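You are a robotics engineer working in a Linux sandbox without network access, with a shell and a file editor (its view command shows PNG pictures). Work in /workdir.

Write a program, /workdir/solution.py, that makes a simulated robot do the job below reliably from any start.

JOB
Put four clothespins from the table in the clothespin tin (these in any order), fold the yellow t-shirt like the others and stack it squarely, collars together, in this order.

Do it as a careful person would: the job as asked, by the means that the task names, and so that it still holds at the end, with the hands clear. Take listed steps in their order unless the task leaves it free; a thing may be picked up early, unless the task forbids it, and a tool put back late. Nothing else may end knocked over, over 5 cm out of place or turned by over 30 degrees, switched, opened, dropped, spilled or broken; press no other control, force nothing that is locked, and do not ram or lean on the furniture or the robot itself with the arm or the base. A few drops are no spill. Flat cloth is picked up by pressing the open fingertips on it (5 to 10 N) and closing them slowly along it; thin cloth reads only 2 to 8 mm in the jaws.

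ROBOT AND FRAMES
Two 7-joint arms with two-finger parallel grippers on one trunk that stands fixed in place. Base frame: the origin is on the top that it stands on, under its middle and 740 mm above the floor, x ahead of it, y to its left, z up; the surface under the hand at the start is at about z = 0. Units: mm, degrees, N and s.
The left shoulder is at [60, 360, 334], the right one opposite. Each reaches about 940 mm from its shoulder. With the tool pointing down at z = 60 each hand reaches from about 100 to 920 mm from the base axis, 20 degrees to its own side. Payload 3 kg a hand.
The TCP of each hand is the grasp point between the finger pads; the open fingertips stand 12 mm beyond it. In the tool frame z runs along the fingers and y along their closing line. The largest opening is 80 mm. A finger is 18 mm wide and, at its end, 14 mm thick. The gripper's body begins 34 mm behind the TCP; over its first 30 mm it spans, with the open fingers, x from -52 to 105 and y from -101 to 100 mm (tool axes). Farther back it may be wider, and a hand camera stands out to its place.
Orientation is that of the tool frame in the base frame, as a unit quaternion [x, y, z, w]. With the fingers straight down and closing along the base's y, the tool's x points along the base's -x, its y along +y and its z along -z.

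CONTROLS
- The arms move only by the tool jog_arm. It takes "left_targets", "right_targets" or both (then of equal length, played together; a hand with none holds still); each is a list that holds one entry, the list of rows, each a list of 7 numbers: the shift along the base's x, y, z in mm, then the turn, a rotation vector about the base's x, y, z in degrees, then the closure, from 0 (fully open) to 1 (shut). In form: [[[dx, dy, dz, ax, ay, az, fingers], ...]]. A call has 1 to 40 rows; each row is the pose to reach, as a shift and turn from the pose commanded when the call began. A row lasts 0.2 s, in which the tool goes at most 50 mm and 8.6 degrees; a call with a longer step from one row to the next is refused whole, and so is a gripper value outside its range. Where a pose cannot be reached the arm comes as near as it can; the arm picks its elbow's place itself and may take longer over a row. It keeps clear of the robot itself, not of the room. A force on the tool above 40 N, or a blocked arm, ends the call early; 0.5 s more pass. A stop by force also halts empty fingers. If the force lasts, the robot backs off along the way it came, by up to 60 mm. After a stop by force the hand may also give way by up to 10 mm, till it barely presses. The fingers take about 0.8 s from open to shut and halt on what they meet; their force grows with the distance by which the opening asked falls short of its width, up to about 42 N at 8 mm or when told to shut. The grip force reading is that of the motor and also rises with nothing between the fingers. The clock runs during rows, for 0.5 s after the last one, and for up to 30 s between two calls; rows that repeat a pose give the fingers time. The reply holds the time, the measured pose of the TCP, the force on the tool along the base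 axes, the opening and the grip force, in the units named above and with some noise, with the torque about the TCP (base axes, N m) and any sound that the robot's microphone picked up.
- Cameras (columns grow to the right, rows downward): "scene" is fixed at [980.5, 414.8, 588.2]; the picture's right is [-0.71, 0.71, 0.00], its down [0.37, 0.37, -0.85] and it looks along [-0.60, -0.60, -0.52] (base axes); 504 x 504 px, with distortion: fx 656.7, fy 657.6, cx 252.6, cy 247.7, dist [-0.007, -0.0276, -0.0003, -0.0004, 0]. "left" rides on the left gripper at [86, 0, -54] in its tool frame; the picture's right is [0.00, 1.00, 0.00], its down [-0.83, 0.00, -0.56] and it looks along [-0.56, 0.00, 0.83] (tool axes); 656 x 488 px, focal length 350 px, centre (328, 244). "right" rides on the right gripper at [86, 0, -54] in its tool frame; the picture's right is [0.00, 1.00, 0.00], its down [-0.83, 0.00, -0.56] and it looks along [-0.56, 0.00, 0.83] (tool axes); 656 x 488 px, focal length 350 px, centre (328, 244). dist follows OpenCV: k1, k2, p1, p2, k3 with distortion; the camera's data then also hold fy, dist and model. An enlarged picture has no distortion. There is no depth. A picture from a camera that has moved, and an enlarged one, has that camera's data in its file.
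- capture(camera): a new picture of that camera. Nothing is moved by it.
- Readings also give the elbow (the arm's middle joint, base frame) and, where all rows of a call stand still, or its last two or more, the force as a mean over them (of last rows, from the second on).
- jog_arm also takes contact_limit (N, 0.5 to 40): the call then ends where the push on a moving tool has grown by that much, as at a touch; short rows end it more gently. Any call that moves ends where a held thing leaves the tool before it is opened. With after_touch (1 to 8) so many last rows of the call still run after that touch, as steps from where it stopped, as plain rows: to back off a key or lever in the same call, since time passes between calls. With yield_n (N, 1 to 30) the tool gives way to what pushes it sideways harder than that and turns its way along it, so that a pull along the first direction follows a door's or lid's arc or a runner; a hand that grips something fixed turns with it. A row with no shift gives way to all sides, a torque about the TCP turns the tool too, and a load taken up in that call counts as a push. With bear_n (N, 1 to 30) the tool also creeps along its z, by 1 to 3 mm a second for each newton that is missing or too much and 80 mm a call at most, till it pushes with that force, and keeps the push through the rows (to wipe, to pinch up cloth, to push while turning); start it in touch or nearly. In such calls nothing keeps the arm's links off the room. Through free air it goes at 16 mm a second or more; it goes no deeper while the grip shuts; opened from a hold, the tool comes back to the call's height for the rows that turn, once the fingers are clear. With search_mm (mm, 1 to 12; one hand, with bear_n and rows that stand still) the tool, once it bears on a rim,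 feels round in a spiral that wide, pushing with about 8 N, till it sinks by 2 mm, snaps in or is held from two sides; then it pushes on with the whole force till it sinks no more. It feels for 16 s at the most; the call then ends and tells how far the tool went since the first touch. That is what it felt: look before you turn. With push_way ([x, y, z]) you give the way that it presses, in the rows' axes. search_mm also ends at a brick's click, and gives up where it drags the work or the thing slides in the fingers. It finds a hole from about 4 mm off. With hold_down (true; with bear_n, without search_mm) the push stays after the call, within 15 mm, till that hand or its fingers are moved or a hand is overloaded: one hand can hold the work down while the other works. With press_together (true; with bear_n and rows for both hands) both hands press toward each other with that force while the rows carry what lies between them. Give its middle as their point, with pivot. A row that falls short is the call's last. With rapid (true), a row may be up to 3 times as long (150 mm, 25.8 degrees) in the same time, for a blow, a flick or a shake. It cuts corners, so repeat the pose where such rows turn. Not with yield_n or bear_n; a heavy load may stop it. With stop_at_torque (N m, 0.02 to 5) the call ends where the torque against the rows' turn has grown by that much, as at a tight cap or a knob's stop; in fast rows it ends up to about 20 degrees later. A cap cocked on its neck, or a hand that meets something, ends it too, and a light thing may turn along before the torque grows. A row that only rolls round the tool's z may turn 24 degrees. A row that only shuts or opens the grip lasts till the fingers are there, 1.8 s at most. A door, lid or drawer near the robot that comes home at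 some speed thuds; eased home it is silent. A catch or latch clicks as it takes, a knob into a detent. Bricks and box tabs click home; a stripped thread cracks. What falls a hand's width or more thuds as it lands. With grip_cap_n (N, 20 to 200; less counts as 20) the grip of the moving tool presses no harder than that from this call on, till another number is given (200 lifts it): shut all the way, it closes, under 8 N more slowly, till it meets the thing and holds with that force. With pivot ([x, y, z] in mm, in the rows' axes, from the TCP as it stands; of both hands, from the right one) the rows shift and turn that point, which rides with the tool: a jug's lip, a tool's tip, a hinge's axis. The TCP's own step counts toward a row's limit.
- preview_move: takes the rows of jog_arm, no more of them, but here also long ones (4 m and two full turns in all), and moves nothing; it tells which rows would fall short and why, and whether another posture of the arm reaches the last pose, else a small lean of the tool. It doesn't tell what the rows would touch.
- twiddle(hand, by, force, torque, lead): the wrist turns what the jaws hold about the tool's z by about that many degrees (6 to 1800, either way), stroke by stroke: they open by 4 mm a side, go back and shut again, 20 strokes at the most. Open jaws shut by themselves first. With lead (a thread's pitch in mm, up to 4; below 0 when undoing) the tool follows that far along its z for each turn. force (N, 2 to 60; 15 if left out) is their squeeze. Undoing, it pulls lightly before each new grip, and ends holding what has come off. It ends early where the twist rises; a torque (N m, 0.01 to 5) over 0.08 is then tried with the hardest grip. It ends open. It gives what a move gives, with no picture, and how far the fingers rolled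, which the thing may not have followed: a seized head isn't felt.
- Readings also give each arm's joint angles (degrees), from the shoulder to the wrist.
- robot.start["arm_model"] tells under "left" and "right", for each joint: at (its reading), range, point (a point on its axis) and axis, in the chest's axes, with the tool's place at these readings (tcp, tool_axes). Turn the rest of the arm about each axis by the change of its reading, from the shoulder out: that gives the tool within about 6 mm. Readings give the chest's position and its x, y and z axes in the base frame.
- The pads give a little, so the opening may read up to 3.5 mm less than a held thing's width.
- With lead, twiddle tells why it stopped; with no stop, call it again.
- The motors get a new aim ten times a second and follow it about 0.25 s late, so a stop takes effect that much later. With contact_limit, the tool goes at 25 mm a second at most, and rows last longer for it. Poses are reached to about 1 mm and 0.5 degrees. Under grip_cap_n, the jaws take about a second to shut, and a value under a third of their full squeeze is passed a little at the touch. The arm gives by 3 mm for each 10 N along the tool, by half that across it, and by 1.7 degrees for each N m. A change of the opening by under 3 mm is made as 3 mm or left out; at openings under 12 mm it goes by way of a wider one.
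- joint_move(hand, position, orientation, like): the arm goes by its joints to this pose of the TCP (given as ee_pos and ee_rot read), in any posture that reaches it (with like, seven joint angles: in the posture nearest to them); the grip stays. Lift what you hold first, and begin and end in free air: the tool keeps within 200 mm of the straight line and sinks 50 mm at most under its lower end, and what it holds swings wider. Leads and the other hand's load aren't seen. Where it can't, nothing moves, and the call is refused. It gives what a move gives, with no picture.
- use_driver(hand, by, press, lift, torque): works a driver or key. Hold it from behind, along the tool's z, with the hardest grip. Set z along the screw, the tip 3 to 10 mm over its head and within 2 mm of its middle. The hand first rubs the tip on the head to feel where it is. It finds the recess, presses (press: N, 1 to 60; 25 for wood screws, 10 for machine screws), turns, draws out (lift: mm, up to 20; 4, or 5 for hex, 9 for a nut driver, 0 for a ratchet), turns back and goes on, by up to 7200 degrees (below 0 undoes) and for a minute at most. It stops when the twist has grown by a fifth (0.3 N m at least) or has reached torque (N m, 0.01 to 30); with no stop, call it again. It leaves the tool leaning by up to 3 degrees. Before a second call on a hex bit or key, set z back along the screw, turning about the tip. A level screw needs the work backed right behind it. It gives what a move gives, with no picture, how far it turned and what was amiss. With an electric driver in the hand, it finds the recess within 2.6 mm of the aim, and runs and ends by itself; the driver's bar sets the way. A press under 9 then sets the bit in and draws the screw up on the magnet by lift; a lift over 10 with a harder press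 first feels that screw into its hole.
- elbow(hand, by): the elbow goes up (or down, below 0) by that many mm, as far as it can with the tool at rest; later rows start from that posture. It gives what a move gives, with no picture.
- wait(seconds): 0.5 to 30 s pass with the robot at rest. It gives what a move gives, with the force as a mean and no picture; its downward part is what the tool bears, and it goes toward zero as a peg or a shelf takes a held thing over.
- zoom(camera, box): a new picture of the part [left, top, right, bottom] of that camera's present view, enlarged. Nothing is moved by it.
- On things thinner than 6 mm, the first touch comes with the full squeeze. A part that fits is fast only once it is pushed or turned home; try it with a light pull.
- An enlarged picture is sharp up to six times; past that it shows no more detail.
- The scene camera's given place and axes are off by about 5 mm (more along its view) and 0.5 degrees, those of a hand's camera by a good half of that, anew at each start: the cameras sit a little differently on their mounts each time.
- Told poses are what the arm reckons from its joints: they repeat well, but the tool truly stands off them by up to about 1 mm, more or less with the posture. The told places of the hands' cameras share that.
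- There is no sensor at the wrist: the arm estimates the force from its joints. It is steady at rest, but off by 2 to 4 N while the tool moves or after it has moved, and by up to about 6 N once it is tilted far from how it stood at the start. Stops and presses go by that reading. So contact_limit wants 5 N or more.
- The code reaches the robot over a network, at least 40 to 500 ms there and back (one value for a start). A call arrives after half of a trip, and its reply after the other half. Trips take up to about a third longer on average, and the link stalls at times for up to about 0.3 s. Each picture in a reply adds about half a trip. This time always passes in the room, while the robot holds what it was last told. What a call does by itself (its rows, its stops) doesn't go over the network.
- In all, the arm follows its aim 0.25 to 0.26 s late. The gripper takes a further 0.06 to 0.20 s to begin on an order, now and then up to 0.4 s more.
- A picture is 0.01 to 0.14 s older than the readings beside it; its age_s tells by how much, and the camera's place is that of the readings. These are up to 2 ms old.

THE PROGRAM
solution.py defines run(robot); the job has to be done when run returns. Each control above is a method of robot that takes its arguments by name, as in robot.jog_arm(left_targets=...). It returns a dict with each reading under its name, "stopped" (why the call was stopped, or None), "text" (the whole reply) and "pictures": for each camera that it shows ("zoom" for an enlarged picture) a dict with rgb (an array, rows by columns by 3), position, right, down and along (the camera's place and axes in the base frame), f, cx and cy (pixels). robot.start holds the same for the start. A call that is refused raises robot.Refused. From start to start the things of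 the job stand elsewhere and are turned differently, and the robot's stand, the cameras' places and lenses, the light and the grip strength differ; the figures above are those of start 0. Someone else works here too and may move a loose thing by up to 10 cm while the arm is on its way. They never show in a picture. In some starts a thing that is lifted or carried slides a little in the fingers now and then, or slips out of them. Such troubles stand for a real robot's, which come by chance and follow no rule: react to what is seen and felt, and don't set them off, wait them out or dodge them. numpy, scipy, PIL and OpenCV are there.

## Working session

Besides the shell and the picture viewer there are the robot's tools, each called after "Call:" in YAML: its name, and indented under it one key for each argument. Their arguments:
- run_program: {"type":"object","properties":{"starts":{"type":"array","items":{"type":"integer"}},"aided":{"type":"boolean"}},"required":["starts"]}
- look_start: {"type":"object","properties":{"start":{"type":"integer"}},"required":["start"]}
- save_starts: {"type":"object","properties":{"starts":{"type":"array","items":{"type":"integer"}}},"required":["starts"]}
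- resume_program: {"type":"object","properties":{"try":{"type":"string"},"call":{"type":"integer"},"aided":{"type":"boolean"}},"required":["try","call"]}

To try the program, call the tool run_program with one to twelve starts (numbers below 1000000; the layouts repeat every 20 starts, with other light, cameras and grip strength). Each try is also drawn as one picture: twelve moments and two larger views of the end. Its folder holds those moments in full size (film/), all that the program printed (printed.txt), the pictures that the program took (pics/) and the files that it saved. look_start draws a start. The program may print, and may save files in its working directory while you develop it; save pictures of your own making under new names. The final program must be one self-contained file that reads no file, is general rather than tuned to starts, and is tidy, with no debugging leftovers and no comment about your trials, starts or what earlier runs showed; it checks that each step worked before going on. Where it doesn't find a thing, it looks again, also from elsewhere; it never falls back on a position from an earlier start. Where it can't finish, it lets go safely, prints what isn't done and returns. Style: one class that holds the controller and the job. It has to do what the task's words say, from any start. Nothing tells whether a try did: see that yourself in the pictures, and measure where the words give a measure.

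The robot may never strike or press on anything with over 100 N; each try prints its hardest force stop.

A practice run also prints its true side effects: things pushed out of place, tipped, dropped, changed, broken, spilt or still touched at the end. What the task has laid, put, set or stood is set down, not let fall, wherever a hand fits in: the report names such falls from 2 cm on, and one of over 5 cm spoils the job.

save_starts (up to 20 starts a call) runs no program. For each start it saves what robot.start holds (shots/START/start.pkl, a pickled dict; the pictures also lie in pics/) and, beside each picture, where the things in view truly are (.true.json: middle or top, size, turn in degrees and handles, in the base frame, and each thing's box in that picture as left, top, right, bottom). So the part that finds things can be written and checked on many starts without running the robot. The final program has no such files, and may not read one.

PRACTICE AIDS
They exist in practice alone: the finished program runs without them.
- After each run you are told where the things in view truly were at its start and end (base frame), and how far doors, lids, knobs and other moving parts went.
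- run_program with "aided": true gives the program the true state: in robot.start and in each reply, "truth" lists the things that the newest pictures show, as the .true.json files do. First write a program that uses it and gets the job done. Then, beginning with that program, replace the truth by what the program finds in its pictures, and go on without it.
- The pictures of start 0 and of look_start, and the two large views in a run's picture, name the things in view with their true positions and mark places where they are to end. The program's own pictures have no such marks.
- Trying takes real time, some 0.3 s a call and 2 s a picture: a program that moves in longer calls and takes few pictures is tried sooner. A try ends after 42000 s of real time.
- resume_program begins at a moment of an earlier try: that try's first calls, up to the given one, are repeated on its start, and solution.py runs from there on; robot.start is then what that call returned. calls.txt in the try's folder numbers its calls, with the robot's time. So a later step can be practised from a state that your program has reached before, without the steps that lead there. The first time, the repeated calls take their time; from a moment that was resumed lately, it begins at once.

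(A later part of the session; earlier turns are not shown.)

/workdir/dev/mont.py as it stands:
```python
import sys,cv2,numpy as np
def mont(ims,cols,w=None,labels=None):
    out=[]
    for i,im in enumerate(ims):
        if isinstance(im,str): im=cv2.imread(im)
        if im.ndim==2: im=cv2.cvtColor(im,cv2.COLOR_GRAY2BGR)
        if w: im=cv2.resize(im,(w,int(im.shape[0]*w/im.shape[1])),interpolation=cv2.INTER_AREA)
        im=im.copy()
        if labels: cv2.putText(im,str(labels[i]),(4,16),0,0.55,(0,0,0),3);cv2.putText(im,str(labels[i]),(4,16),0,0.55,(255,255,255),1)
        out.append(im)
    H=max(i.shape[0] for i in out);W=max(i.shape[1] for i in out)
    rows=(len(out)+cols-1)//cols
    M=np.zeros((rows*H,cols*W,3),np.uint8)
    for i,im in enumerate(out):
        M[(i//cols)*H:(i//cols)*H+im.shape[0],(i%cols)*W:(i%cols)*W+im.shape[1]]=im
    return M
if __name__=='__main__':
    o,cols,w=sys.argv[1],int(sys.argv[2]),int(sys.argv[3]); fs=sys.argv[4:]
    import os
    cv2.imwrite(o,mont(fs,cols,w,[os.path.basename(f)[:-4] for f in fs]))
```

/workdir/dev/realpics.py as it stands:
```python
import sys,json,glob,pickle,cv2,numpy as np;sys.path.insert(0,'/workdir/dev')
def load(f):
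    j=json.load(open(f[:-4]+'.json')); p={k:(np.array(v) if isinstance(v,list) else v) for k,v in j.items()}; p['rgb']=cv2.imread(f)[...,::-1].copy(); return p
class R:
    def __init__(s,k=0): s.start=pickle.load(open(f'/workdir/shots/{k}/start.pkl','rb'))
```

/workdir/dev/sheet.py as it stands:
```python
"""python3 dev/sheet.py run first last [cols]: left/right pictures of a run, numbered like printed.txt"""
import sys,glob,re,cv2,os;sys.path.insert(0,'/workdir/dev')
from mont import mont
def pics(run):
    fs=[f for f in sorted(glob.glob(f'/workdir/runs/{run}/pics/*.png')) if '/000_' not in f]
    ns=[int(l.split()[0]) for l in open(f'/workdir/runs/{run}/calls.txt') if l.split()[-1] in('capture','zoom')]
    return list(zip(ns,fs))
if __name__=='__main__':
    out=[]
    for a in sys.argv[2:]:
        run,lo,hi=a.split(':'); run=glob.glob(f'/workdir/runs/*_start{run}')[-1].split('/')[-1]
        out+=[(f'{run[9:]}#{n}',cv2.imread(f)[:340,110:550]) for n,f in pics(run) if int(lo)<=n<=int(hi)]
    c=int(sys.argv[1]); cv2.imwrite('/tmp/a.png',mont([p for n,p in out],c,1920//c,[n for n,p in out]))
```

Call:
run_program:
  starts: [240,242,244,246,248,251,254,255,4010,77719,91237,500013]

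```text
start 240: the program ran to its end; ended at 617 s after 244 calls; force stops 0; side effects: none; picture: runs/029_start240/film.png
truly, at the start (base frame, mm): clothespin middle [655.0, -132.0, 8.0], turned 17.0 degrees; pin tin top [392.0, -165.0, 4.0], turned 89.0 degrees; clothespin middle [638.0, -238.0, 8.0], turned -6.0 degrees; clothespin middle [636.0, -195.0, 8.0], turned 4.0 degrees; clothespin middle [468.0, -126.0, 8.0], turned 98.0 degrees; yellow t-shirt middle [491.0, 170.0, 34.0], its own corners (two of the hem, then the upper outer ends) [[499.0, 208.0, 2.0], [512.0, 151.0, 2.0], [503.0, 71.0, 1.0], [435.0, 207.0, 1.0]], the middle of its top edge [492.0, 132.0, 54.0], 18% lying open; clothespin tin middle [392.0, -165.0, 25.0], turned 89.0 degrees
truly, at the end (base frame, mm): clothespin middle [402.0, -162.0, 12.0], turned 83.0 degrees; pin tin top [394.0, -166.0, 4.0], turned 90.0 degrees; clothespin middle [376.0, -161.0, 12.0], turned 84.0 degrees; clothespin middle [406.0, -163.0, 28.0], turned 92.0 degrees; clothespin middle [388.0, -163.0, 28.0], turned 91.0 degrees; yellow t-shirt middle [490.0, 484.0, 55.0], its own corners (two of the hem, then the upper outer ends) [[418.0, 512.0, 58.0], [417.0, 539.0, 52.0], [488.0, 504.0, 49.0], [473.0, 459.0, 52.0]], the middle of its top edge [394.0, 517.0, 43.0], 26% lying open; folded blue t-shirt middle [493.0, 483.0, 31.0], turned 66.0 degrees; folded green t-shirt middle [480.0, 481.0, 10.0], turned 66.0 degrees; clothespin tin middle [394.0, -166.0, 25.0], turned 90.0 degrees
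Folding the shirt: a move fell short: stopped in row 4 (right hand): the held thing left the tool; the commanded pose is now the measured one

start 242: the program ran to its end; ended at 459 s after 189 calls; force stops 0; side effects: none; picture: runs/029_start242/film.png
truly, at the start (base frame, mm): clothespin middle [658.0, -242.0, 8.0], turned 9.0 degrees; clothespin middle [523.0, -186.0, 8.0], turned 61.0 degrees; clothespin middle [641.0, -173.0, 8.0], turned 1.0 degrees; clothespin middle [608.0, -95.0, 8.0], turned 0.0 degrees; yellow t-shirt middle [501.0, 173.0, 34.0], its own corners (two of the hem, then the upper outer ends) [[433.0, 173.0, 2.0], [489.0, 173.0, 1.0], [530.0, 79.0, 1.0], [442.0, 255.0, 5.0]], the middle of its top edge [592.0, 168.0, 2.0], 21% lying open; clothespin tin middle [401.0, -220.0, 25.0], turned 86.0 degrees
truly, at the end (base frame, mm): clothespin middle [419.0, -222.0, 12.0], turned 85.0 degrees; pin tin top [404.0, -219.0, 4.0], turned 85.0 degrees; clothespin middle [401.0, -224.0, 12.0], turned 86.0 degrees; clothespin middle [419.0, -224.0, 28.0], turned 86.0 degrees; clothespin middle [381.0, -223.0, 12.0], turned 86.0 degrees; yellow t-shirt middle [570.0, 455.0, 55.0], its own corners (two of the hem, then the upper outer ends) [[497.0, 424.0, 50.0], [488.0, 446.0, 57.0], [574.0, 475.0, 75.0], [573.0, 475.0, 50.0]], the middle of its top edge [470.0, 410.0, 43.0], 27% lying open; folded blue t-shirt middle [557.0, 455.0, 31.0], turned 101.0 degrees; folded green t-shirt middle [546.0, 441.0, 10.0], turned 100.0 degrees; clothespin tin middle [404.0, -219.0, 25.0], turned 85.0 degrees

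start 244: the program ran to its end; ended at 865 s after 337 calls; force stops 0; side effects: none; picture: runs/029_start244/film.png
truly, at the start (base frame, mm): clothespin middle [620.0, -245.0, 8.0], turned 26.0 degrees; clothespin middle [661.0, -169.0, 8.0], turned -2.0 degrees; clothespin middle [480.0, -146.0, 8.0], turned 99.0 degrees; clothespin middle [574.0, -99.0, 8.0], turned -24.0 degrees; yellow t-shirt middle [489.0, 167.0, 34.0], its own corners (two of the hem, then the upper outer ends) [[558.0, 167.0, 2.0], [501.0, 167.0, 1.0], [460.0, 261.0, 1.0], [548.0, 85.0, 5.0]], the middle of its top edge [398.0, 172.0, 2.0], 21% lying open; clothespin tin middle [391.0, -227.0, 25.0], turned 85.0 degrees
truly, at the end (base frame, mm): clothespin middle [408.0, -228.0, 12.0], turned 82.0 degrees; pin tin top [399.0, -228.0, 4.0], turned 84.0 degrees; clothespin middle [391.0, -225.0, 12.0], turned 83.0 degrees; clothespin middle [410.0, -226.0, 28.0], turned 81.0 degrees; clothespin middle [391.0, -225.0, 28.0], turned 83.0 degrees; yellow t-shirt middle [564.0, 583.0, 56.0], its own corners (two of the hem, then the upper outer ends) [[494.0, 608.0, 56.0], [503.0, 629.0, 47.0], [594.0, 624.0, 50.0], [542.0, 570.0, 68.0]], the middle of its top edge [461.0, 620.0, 43.0], 27% lying open; clothespin tin middle [399.0, -228.0, 25.0], turned 84.0 degrees; folded blue t-shirt middle [553.0, 578.0, 31.0], turned 68.0 degrees; folded green t-shirt middle [541.0, 575.0, 10.0], turned 66.0 degrees
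The shirt does not lie as it should; folding it anew.
Spreading the shirt: that part of the shirt is out of reach
Spreading the shirt: that part of the shirt is out of reach
Spreading the shirt: that part of the shirt is out of reach
Spreading the shirt: that part of the shirt is out of reach
Spreading the shirt: that part of the shirt is out of reach
Spreading the shirt: that part of the shirt is out of reach
Spreading the shirt: that part of the shirt is out of reach
Spreading the shirt: that part of the shirt is out of reach

start 246: the program ran to its end; ended at 1313 s after 468 calls; force stops 0; side effects: none; picture: runs/029_start246/film.png
truly, at the start (base frame, mm): clothespin middle [644.0, -181.0, 8.0], turned 5.0 degrees; pin tin top [385.0, -235.0, 4.0], turned 122.0 degrees; clothespin middle [505.0, -170.0, 8.0], turned 85.0 degrees; clothespin middle [559.0, -60.0, 8.0], turned -15.0 degrees; clothespin middle [663.0, -228.0, 8.0], turned -5.0 degrees; yellow t-shirt middle [501.0, 173.0, 34.0], its own corners (two of the hem, then the upper outer ends) [[432.0, 173.0, 2.0], [489.0, 173.0, 1.0], [530.0, 79.0, 1.0], [442.0, 255.0, 5.0]], the middle of its top edge [592.0, 168.0, 2.0], 21% lying open; clothespin tin middle [385.0, -235.0, 25.0], turned 122.0 degrees
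truly, at the end (base frame, mm): clothespin middle [390.0, -232.0, 12.0], turned 120.0 degrees; pin tin top [384.0, -236.0, 4.0], turned 122.0 degrees; clothespin middle [374.0, -246.0, 12.0], turned 121.0 degrees; clothespin middle [392.0, -234.0, 28.0], turned 122.0 degrees; clothespin middle [376.0, -245.0, 28.0], turned 122.0 degrees; yellow t-shirt middle [517.0, 538.0, 56.0], its own corners (two of the hem, then the upper outer ends) [[448.0, 459.0, 62.0], [438.0, 564.0, 59.0], [482.0, 586.0, 53.0], [518.0, 548.0, 49.0]], the middle of its top edge [428.0, 482.0, 51.0], 26% lying open; folded blue t-shirt middle [514.0, 532.0, 31.0], turned 121.0 degrees; folded green t-shirt middle [508.0, 525.0, 10.0], turned 120.0 degrees; clothespin tin middle [384.0, -236.0, 25.0], turned 122.0 degrees
Spreading the shirt: the ends of the shirt were not found
Spreading the shirt: the ends of the shirt were not found
Spreading the shirt: a move fell short: None
Spreading the shirt: the ends of the shirt were not found

start 248: the program ran to its end; ended at 534 s after 200 calls; force stops 0; side effects: none; picture: runs/029_start248/film.png
truly, at the start (base frame, mm): clothespin middle [650.0, -222.0, 8.0], turned -4.0 degrees; pin tin top [446.0, -151.0, 4.0], turned 93.0 degrees; clothespin middle [520.0, -226.0, 8.0], turned 89.0 degrees; clothespin middle [575.0, -95.0, 8.0], turned -16.0 degrees; clothespin middle [621.0, -161.0, 8.0], turned 1.0 degrees; yellow t-shirt middle [491.0, 170.0, 34.0], its own corners (two of the hem, then the upper outer ends) [[499.0, 208.0, 2.0], [512.0, 151.0, 2.0], [503.0, 71.0, 1.0], [435.0, 207.0, 1.0]], the middle of its top edge [492.0, 132.0, 54.0], 18% lying open; clothespin tin middle [446.0, -151.0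, 25.0], turned 93.0 degrees; folded blue t-shirt middle [552.0, 572.0, 31.0], turned 70.0 degrees
truly, at the end (base frame, mm): clothespin middle [453.0, -150.0, 12.0], turned 92.0 degrees; pin tin top [444.0, -149.0, 4.0], turned 92.0 degrees; clothespin middle [436.0, -150.0, 12.0], turned 92.0 degrees; clothespin middle [454.0, -148.0, 28.0], turned 91.0 degrees; clothespin middle [434.0, -152.0, 28.0], turned 92.0 degrees; yellow t-shirt middle [564.0, 574.0, 55.0], its own corners (two of the hem, then the upper outer ends) [[487.0, 594.0, 49.0], [492.0, 614.0, 52.0], [538.0, 623.0, 66.0], [547.0, 608.0, 50.0]], the middle of its top edge [455.0, 603.0, 43.0], 28% lying open; clothespin tin middle [444.0, -149.0, 25.0], turned 92.0 degrees

start 251: the program ran to its end; ended at 524 s after 202 calls; force stops 0; side effects: none; picture: runs/029_start251/film.png
truly, at the start (base frame, mm): clothespin middle [624.0, -225.0, 8.0], turned -13.0 degrees; pin tin top [413.0, -118.0, 4.0], turned 93.0 degrees; clothespin middle [660.0, -161.0, 8.0], turned 1.0 degrees; clothespin middle [641.0, -76.0, 8.0], turned 15.0 degrees; clothespin middle [531.0, -114.0, 8.0], turned 57.0 degrees; yellow t-shirt middle [489.0, 167.0, 34.0], its own corners (two of the hem, then the upper outer ends) [[558.0, 167.0, 2.0], [501.0, 167.0, 1.0], [460.0, 261.0, 1.0], [548.0, 85.0, 5.0]], the middle of its top edge [398.0, 172.0, 2.0], 21% lying open; clothespin tin middle [413.0, -118.0, 25.0], turned 93.0 degrees
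truly, at the end (base frame, mm): clothespin middle [426.0, -116.0, 12.0], turned 94.0 degrees; pin tin top [415.0, -118.0, 4.0], turned 94.0 degrees; clothespin middle [409.0, -121.0, 12.0], turned 94.0 degrees; clothespin middle [427.0, -117.0, 28.0], turned 95.0 degrees; clothespin middle [404.0, -120.0, 28.0], turned 91.0 degrees; yellow t-shirt middle [557.0, 458.0, 54.0], its own corners (two of the hem, then the upper outer ends) [[495.0, 454.0, 54.0], [491.0, 501.0, 55.0], [512.0, 427.0, 66.0], [521.0, 499.0, 52.0]], the middle of its top edge [444.0, 494.0, 43.0], 29% lying open; folded blue t-shirt middle [553.0, 462.0, 31.0], turned 72.0 degrees; folded green t-shirt middle [542.0, 462.0, 10.0], turned 72.0 degrees; clothespin tin middle [415.0, -118.0, 25.0], turned 94.0 degrees
Spreading the shirt: the ends of the shirt were not found

start 254: the program ran to its end; ended at 435 s after 190 calls; force stops 0; side effects: none; picture: runs/029_start254/film.png
truly, at the start (base frame, mm): clothespin middle [631.0, -244.0, 8.0], turned -12.0 degrees; pin tin top [427.0, -202.0, 4.0], turned 70.0 degrees; clothespin middle [648.0, -56.0, 8.0], turned 32.0 degrees; clothespin middle [637.0, -180.0, 8.0], turned -13.0 degrees; clothespin middle [538.0, -138.0, 8.0], turned 81.0 degrees; yellow t-shirt middle [489.0, 167.0, 34.0], its own corners (two of the hem, then the upper outer ends) [[558.0, 167.0, 2.0], [501.0, 167.0, 1.0], [460.0, 260.0, 1.0], [548.0, 85.0, 5.0]], the middle of its top edge [398.0, 172.0, 2.0], 21% lying open; clothespin tin middle [427.0, -202.0, 25.0], turned 70.0 degrees
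truly, at the end (base frame, mm): clothespin middle [438.0, -209.0, 12.0], turned 75.0 degrees; pin tin top [427.0, -205.0, 4.0], turned 71.0 degrees; clothespin middle [419.0, -201.0, 12.0], turned 71.0 degrees; clothespin middle [439.0, -207.0, 28.0], turned 76.0 degrees; clothespin middle [419.0, -200.0, 28.0], turned 72.0 degrees; yellow t-shirt middle [521.0, 512.0, 54.0], its own corners (two of the hem, then the upper outer ends) [[458.0, 502.0, 49.0], [450.0, 548.0, 52.0], [475.0, 509.0, 51.0], [489.0, 470.0, 50.0]], the middle of its top edge [410.0, 549.0, 43.0], 28% lying open; folded blue t-shirt middle [508.0, 518.0, 31.0], turned 79.0 degrees; folded green t-shirt middle [496.0, 521.0, 10.0], turned 78.0 degrees; clothespin tin middle [427.0, -205.0, 25.0], turned 71.0 degrees

start 255: the program ran to its end; ended at 480 s after 174 calls; force stops 0; side effects: none; picture: runs/029_start255/film.png
truly, at the start (base frame, mm): clothespin middle [632.0, -213.0, 8.0], turned 3.0 degrees; clothespin middle [533.0, -179.0, 8.0], turned 93.0 degrees; clothespin middle [631.0, -152.0, 8.0], turned 3.0 degrees; clothespin middle [548.0, -82.0, 8.0], turned 2.0 degrees; yellow t-shirt middle [499.0, 170.0, 34.0], its own corners (two of the hem, then the upper outer ends) [[491.0, 132.0, 2.0], [478.0, 189.0, 2.0], [487.0, 269.0, 1.0], [555.0, 133.0, 1.0]], the middle of its top edge [498.0, 208.0, 54.0], 18% lying open; clothespin tin middle [396.0, -218.0, 25.0], turned 57.0 degrees; folded blue t-shirt middle [534.0, 552.0, 31.0], turned 86.0 degrees
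truly, at the end (base frame, mm): clothespin middle [409.0, -228.0, 12.0], turned 58.0 degrees; pin tin top [400.0, -221.0, 4.0], turned 58.0 degrees; clothespin middle [392.0, -219.0, 12.0], turned 57.0 degrees; clothespin middle [409.0, -228.0, 28.0], turned 58.0 degrees; clothespin middle [391.0, -220.0, 28.0], turned 58.0 degrees; yellow t-shirt middle [544.0, 551.0, 56.0], its own corners (two of the hem, then the upper outer ends) [[462.0, 554.0, 60.0], [473.0, 593.0, 53.0], [499.0, 526.0, 67.0], [545.0, 527.0, 59.0]], the middle of its top edge [439.0, 555.0, 47.0], 26% lying open; folded blue t-shirt middle [536.0, 554.0, 31.0], turned 83.0 degrees; clothespin tin middle [400.0, -221.0, 25.0], turned 58.0 degrees; folded green t-shirt middle [525.0, 555.0, 10.0], turned 83.0 degrees

start 4010: the program ran to its end; ended at 555 s after 201 calls; force stops 0; side effects: none; picture: runs/029_start4010/film.png
truly, at the start (base frame, mm): clothespin middle [638.0, -160.0, 8.0], turned -14.0 degrees; pin tin top [388.0, -138.0, 4.0], turned 64.0 degrees; clothespin middle [646.0, -63.0, 8.0], turned -12.0 degrees; clothespin middle [629.0, -228.0, 8.0], turned -13.0 degrees; clothespin middle [532.0, -125.0, 8.0], turned 77.0 degrees; yellow t-shirt middle [501.0, 173.0, 34.0], its own corners (two of the hem, then the upper outer ends) [[432.0, 173.0, 2.0], [489.0, 173.0, 1.0], [530.0, 79.0, 1.0], [442.0, 255.0, 5.0]], the middle of its top edge [592.0, 168.0, 2.0], 21% lying open; clothespin tin middle [388.0, -138.0, 25.0], turned 64.0 degrees; folded blue t-shirt middle [577.0, 472.0, 31.0], turned 101.0 degrees; folded green t-shirt middle [566.0, 460.0, 10.0], turned 99.0 degrees
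truly, at the end (base frame, mm): clothespin middle [399.0, -147.0, 12.0], turned 63.0 degrees; pin tin top [387.0, -137.0, 4.0], turned 64.0 degrees; clothespin middle [384.0, -139.0, 12.0], turned 63.0 degrees; clothespin middle [396.0, -142.0, 28.0], turned 63.0 degrees; clothespin middle [366.0, -131.0, 12.0], turned 65.0 degrees; yellow t-shirt middle [589.0, 480.0, 54.0], its own corners (two of the hem, then the upper outer ends) [[523.0, 434.0, 53.0], [513.0, 488.0, 53.0], [520.0, 469.0, 53.0], [537.0, 527.0, 52.0]], the middle of its top edge [475.0, 471.0, 43.0], 27% lying open; folded blue t-shirt middle [577.0, 476.0, 31.0], turned 99.0 degrees; folded green t-shirt middle [564.0, 463.0, 10.0], turned 99.0 degrees; clothespin tin middle [387.0, -137.0, 25.0], turned 64.0 degrees

start 77719: the program ran to its end; ended at 506 s after 202 calls; force stops 1, the hardest at 48 N; side effects: none; picture: runs/029_start77719/film.png
truly, at the start (base frame, mm): clothespin middle [647.0, -70.0, 8.0], turned 9.0 degrees; pin tin top [420.0, -228.0, 4.0], turned 86.0 degrees; clothespin middle [631.0, -166.0, 8.0], turned 3.0 degrees; clothespin middle [662.0, -223.0, 8.0], turned 4.0 degrees; clothespin middle [513.0, -185.0, 8.0], turned 79.0 degrees; yellow t-shirt middle [491.0, 170.0, 34.0], its own corners (two of the hem, then the upper outer ends) [[499.0, 208.0, 2.0], [512.0, 151.0, 2.0], [503.0, 71.0, 1.0], [435.0, 207.0, 1.0]], the middle of its top edge [492.0, 132.0, 54.0], 18% lying open; clothespin tin middle [420.0, -228.0, 25.0], turned 86.0 degrees; folded blue t-shirt middle [487.0, 453.0, 31.0], turned 78.0 degrees; folded green t-shirt middle [477.0, 454.0, 10.0], turned 75.0 degrees
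truly, at the end (base frame, mm): clothespin middle [425.0, -229.0, 12.0], turned 85.0 degrees; pin tin top [417.0, -227.0, 4.0], turned 85.0 degrees; clothespin middle [409.0, -227.0, 12.0], turned 85.0 degrees; clothespin middle [427.0, -230.0, 28.0], turned 85.0 degrees; clothespin middle [408.0, -231.0, 28.0], turned 86.0 degrees; yellow t-shirt middle [498.0, 464.0, 55.0], its own corners (two of the hem, then the upper outer ends) [[416.0, 486.0, 53.0], [443.0, 527.0, 50.0], [446.0, 534.0, 63.0], [486.0, 495.0, 60.0]], the middle of its top edge [387.0, 468.0, 43.0], 28% lying open; folded blue t-shirt middle [490.0, 458.0, 31.0], turned 77.0 degrees; folded green t-shirt middle [479.0, 460.0, 10.0], turned 77.0 degrees; clothespin tin middle [417.0, -227.0, 25.0], turned 85.0 degrees

start 91237: the program ran to its end; ended at 541 s after 216 calls; force stops 0; side effects: none; picture: runs/029_start91237/film.png
truly, at the start (base frame, mm): clothespin middle [572.0, -53.0, 8.0], turned 18.0 degrees; clothespin middle [507.0, -207.0, 8.0], turned 71.0 degrees; clothespin middle [646.0, -218.0, 8.0], turned 6.0 degrees; clothespin middle [624.0, -154.0, 8.0], turned -6.0 degrees; yellow t-shirt middle [499.0, 170.0, 34.0], its own corners (two of the hem, then the upper outer ends) [[491.0, 132.0, 2.0], [478.0, 189.0, 2.0], [487.0, 269.0, 1.0], [555.0, 133.0, 1.0]], the middle of its top edge [498.0, 208.0, 54.0], 18% lying open; clothespin tin middle [404.0, -249.0, 25.0], turned 107.0 degrees
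truly, at the end (base frame, mm): clothespin middle [424.0, -244.0, 12.0], turned 109.0 degrees; pin tin top [411.0, -250.0, 4.0], turned 109.0 degrees; clothespin middle [402.0, -253.0, 12.0], turned 110.0 degrees; clothespin middle [421.0, -247.0, 28.0], turned 107.0 degrees; clothespin middle [383.0, -259.0, 12.0], turned 109.0 degrees; yellow t-shirt middle [594.0, 542.0, 55.0], its own corners (two of the hem, then the upper outer ends) [[491.0, 520.0, 50.0], [515.0, 564.0, 53.0], [537.0, 497.0, 51.0], [652.0, 564.0, 59.0]], the middle of its top edge [484.0, 524.0, 51.0], 25% lying open; clothespin tin middle [411.0, -250.0, 25.0], turned 109.0 degrees; folded green t-shirt middle [571.0, 531.0, 10.0], turned 95.0 degrees
Spreading the shirt: that part of the shirt is out of reach
Spreading the shirt: that part of the shirt is out of reach
Spreading the shirt: that part of the shirt is out of reach
Spreading the shirt: that part of the shirt is out of reach

start 500013: the program ran to its end; ended at 499 s after 178 calls; force stops 0; side effects: none; picture: runs/029_start500013/film.png
truly, at the start (base frame, mm): clothespin middle [531.0, -223.0, 8.0], turned 98.0 degrees; pin tin top [439.0, -245.0, 4.0], turned 94.0 degrees; clothespin middle [623.0, -217.0, 8.0], turned -4.0 degrees; clothespin middle [655.0, -178.0, 8.0], turned 2.0 degrees; clothespin middle [555.0, -65.0, 8.0], turned 1.0 degrees; yellow t-shirt middle [489.0, 167.0, 34.0], its own corners (two of the hem, then the upper outer ends) [[558.0, 167.0, 2.0], [501.0, 167.0, 1.0], [460.0, 260.0, 1.0], [548.0, 85.0, 5.0]], the middle of its top edge [398.0, 172.0, 2.0], 21% lying open; clothespin tin middle [439.0, -245.0, 25.0], turned 94.0 degrees
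truly, at the end (base frame, mm): clothespin middle [456.0, -246.0, 12.0], turned 92.0 degrees; pin tin top [444.0, -246.0, 4.0], turned 92.0 degrees; clothespin middle [435.0, -248.0, 12.0], turned 92.0 degrees; clothespin middle [457.0, -247.0, 28.0], turned 93.0 degrees; clothespin middle [434.0, -250.0, 28.0], turned 91.0 degrees; yellow t-shirt middle [502.0, 522.0, 56.0], its own corners (two of the hem, then the upper outer ends) [[417.0, 527.0, 53.0], [455.0, 581.0, 52.0], [532.0, 552.0, 54.0], [455.0, 490.0, 57.0]], the middle of its top edge [410.0, 573.0, 43.0], 27% lying open; folded blue t-shirt middle [493.0, 524.0, 31.0], turned 62.0 degrees; clothespin tin middle [444.0, -246.0, 25.0], turned 92.0 degrees; folded green t-shirt middle [483.0, 520.0, 10.0], turned 61.0 degrees
```

```bash
cd /workdir; cmp solution.py runs/029_start240/solution.py && echo same; python3 dev/finals.py 029
```

```text
same
240#234 220x181 fill 0.94 at 483,487 h159
242#180 225x190 fill 0.89 at 565,456 h192
244#327 230x199 fill 0.91 at 549,583 h158
246#459 220x190 fill 0.92 at 511,529 h211
248#190 228x194 fill 0.90 at 555,580 h160
251#192 238x189 fill 0.92 at 545,464 h163
254#180 238x194 fill 0.93 at 507,520 h167
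255#163 224x189 fill 0.93 at 538,553 h174
4010#191 236x183 fill 0.93 at 579,477 h189
500013#169 231x192 fill 0.90 at 496,526 h153
77719#193 222x204 fill 0.90 at 488,466 h166
91237#205 224x187 fill 0.91 at 582,538 h185
```

View /tmp/a.png

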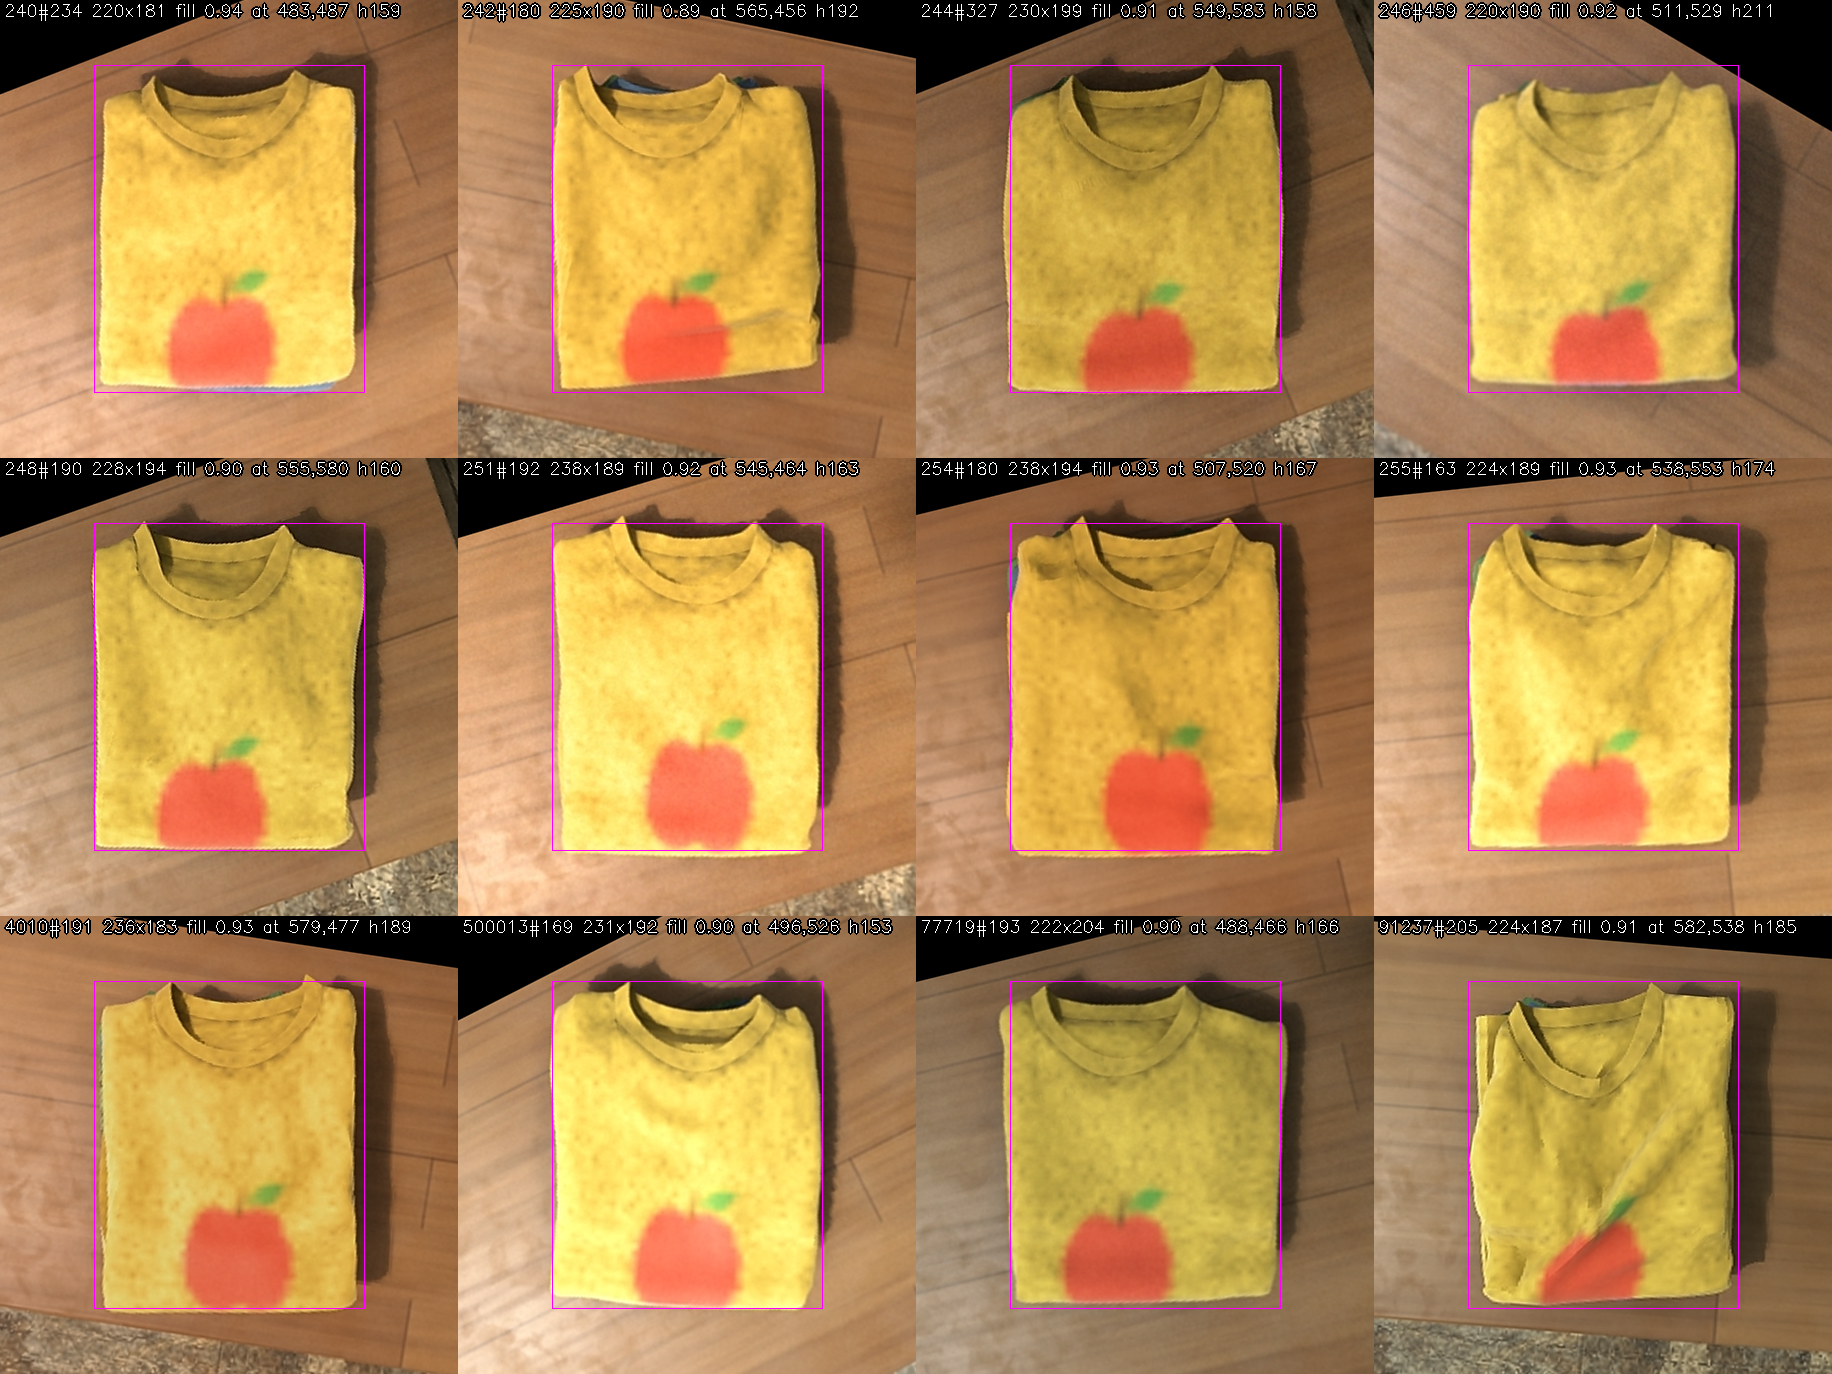

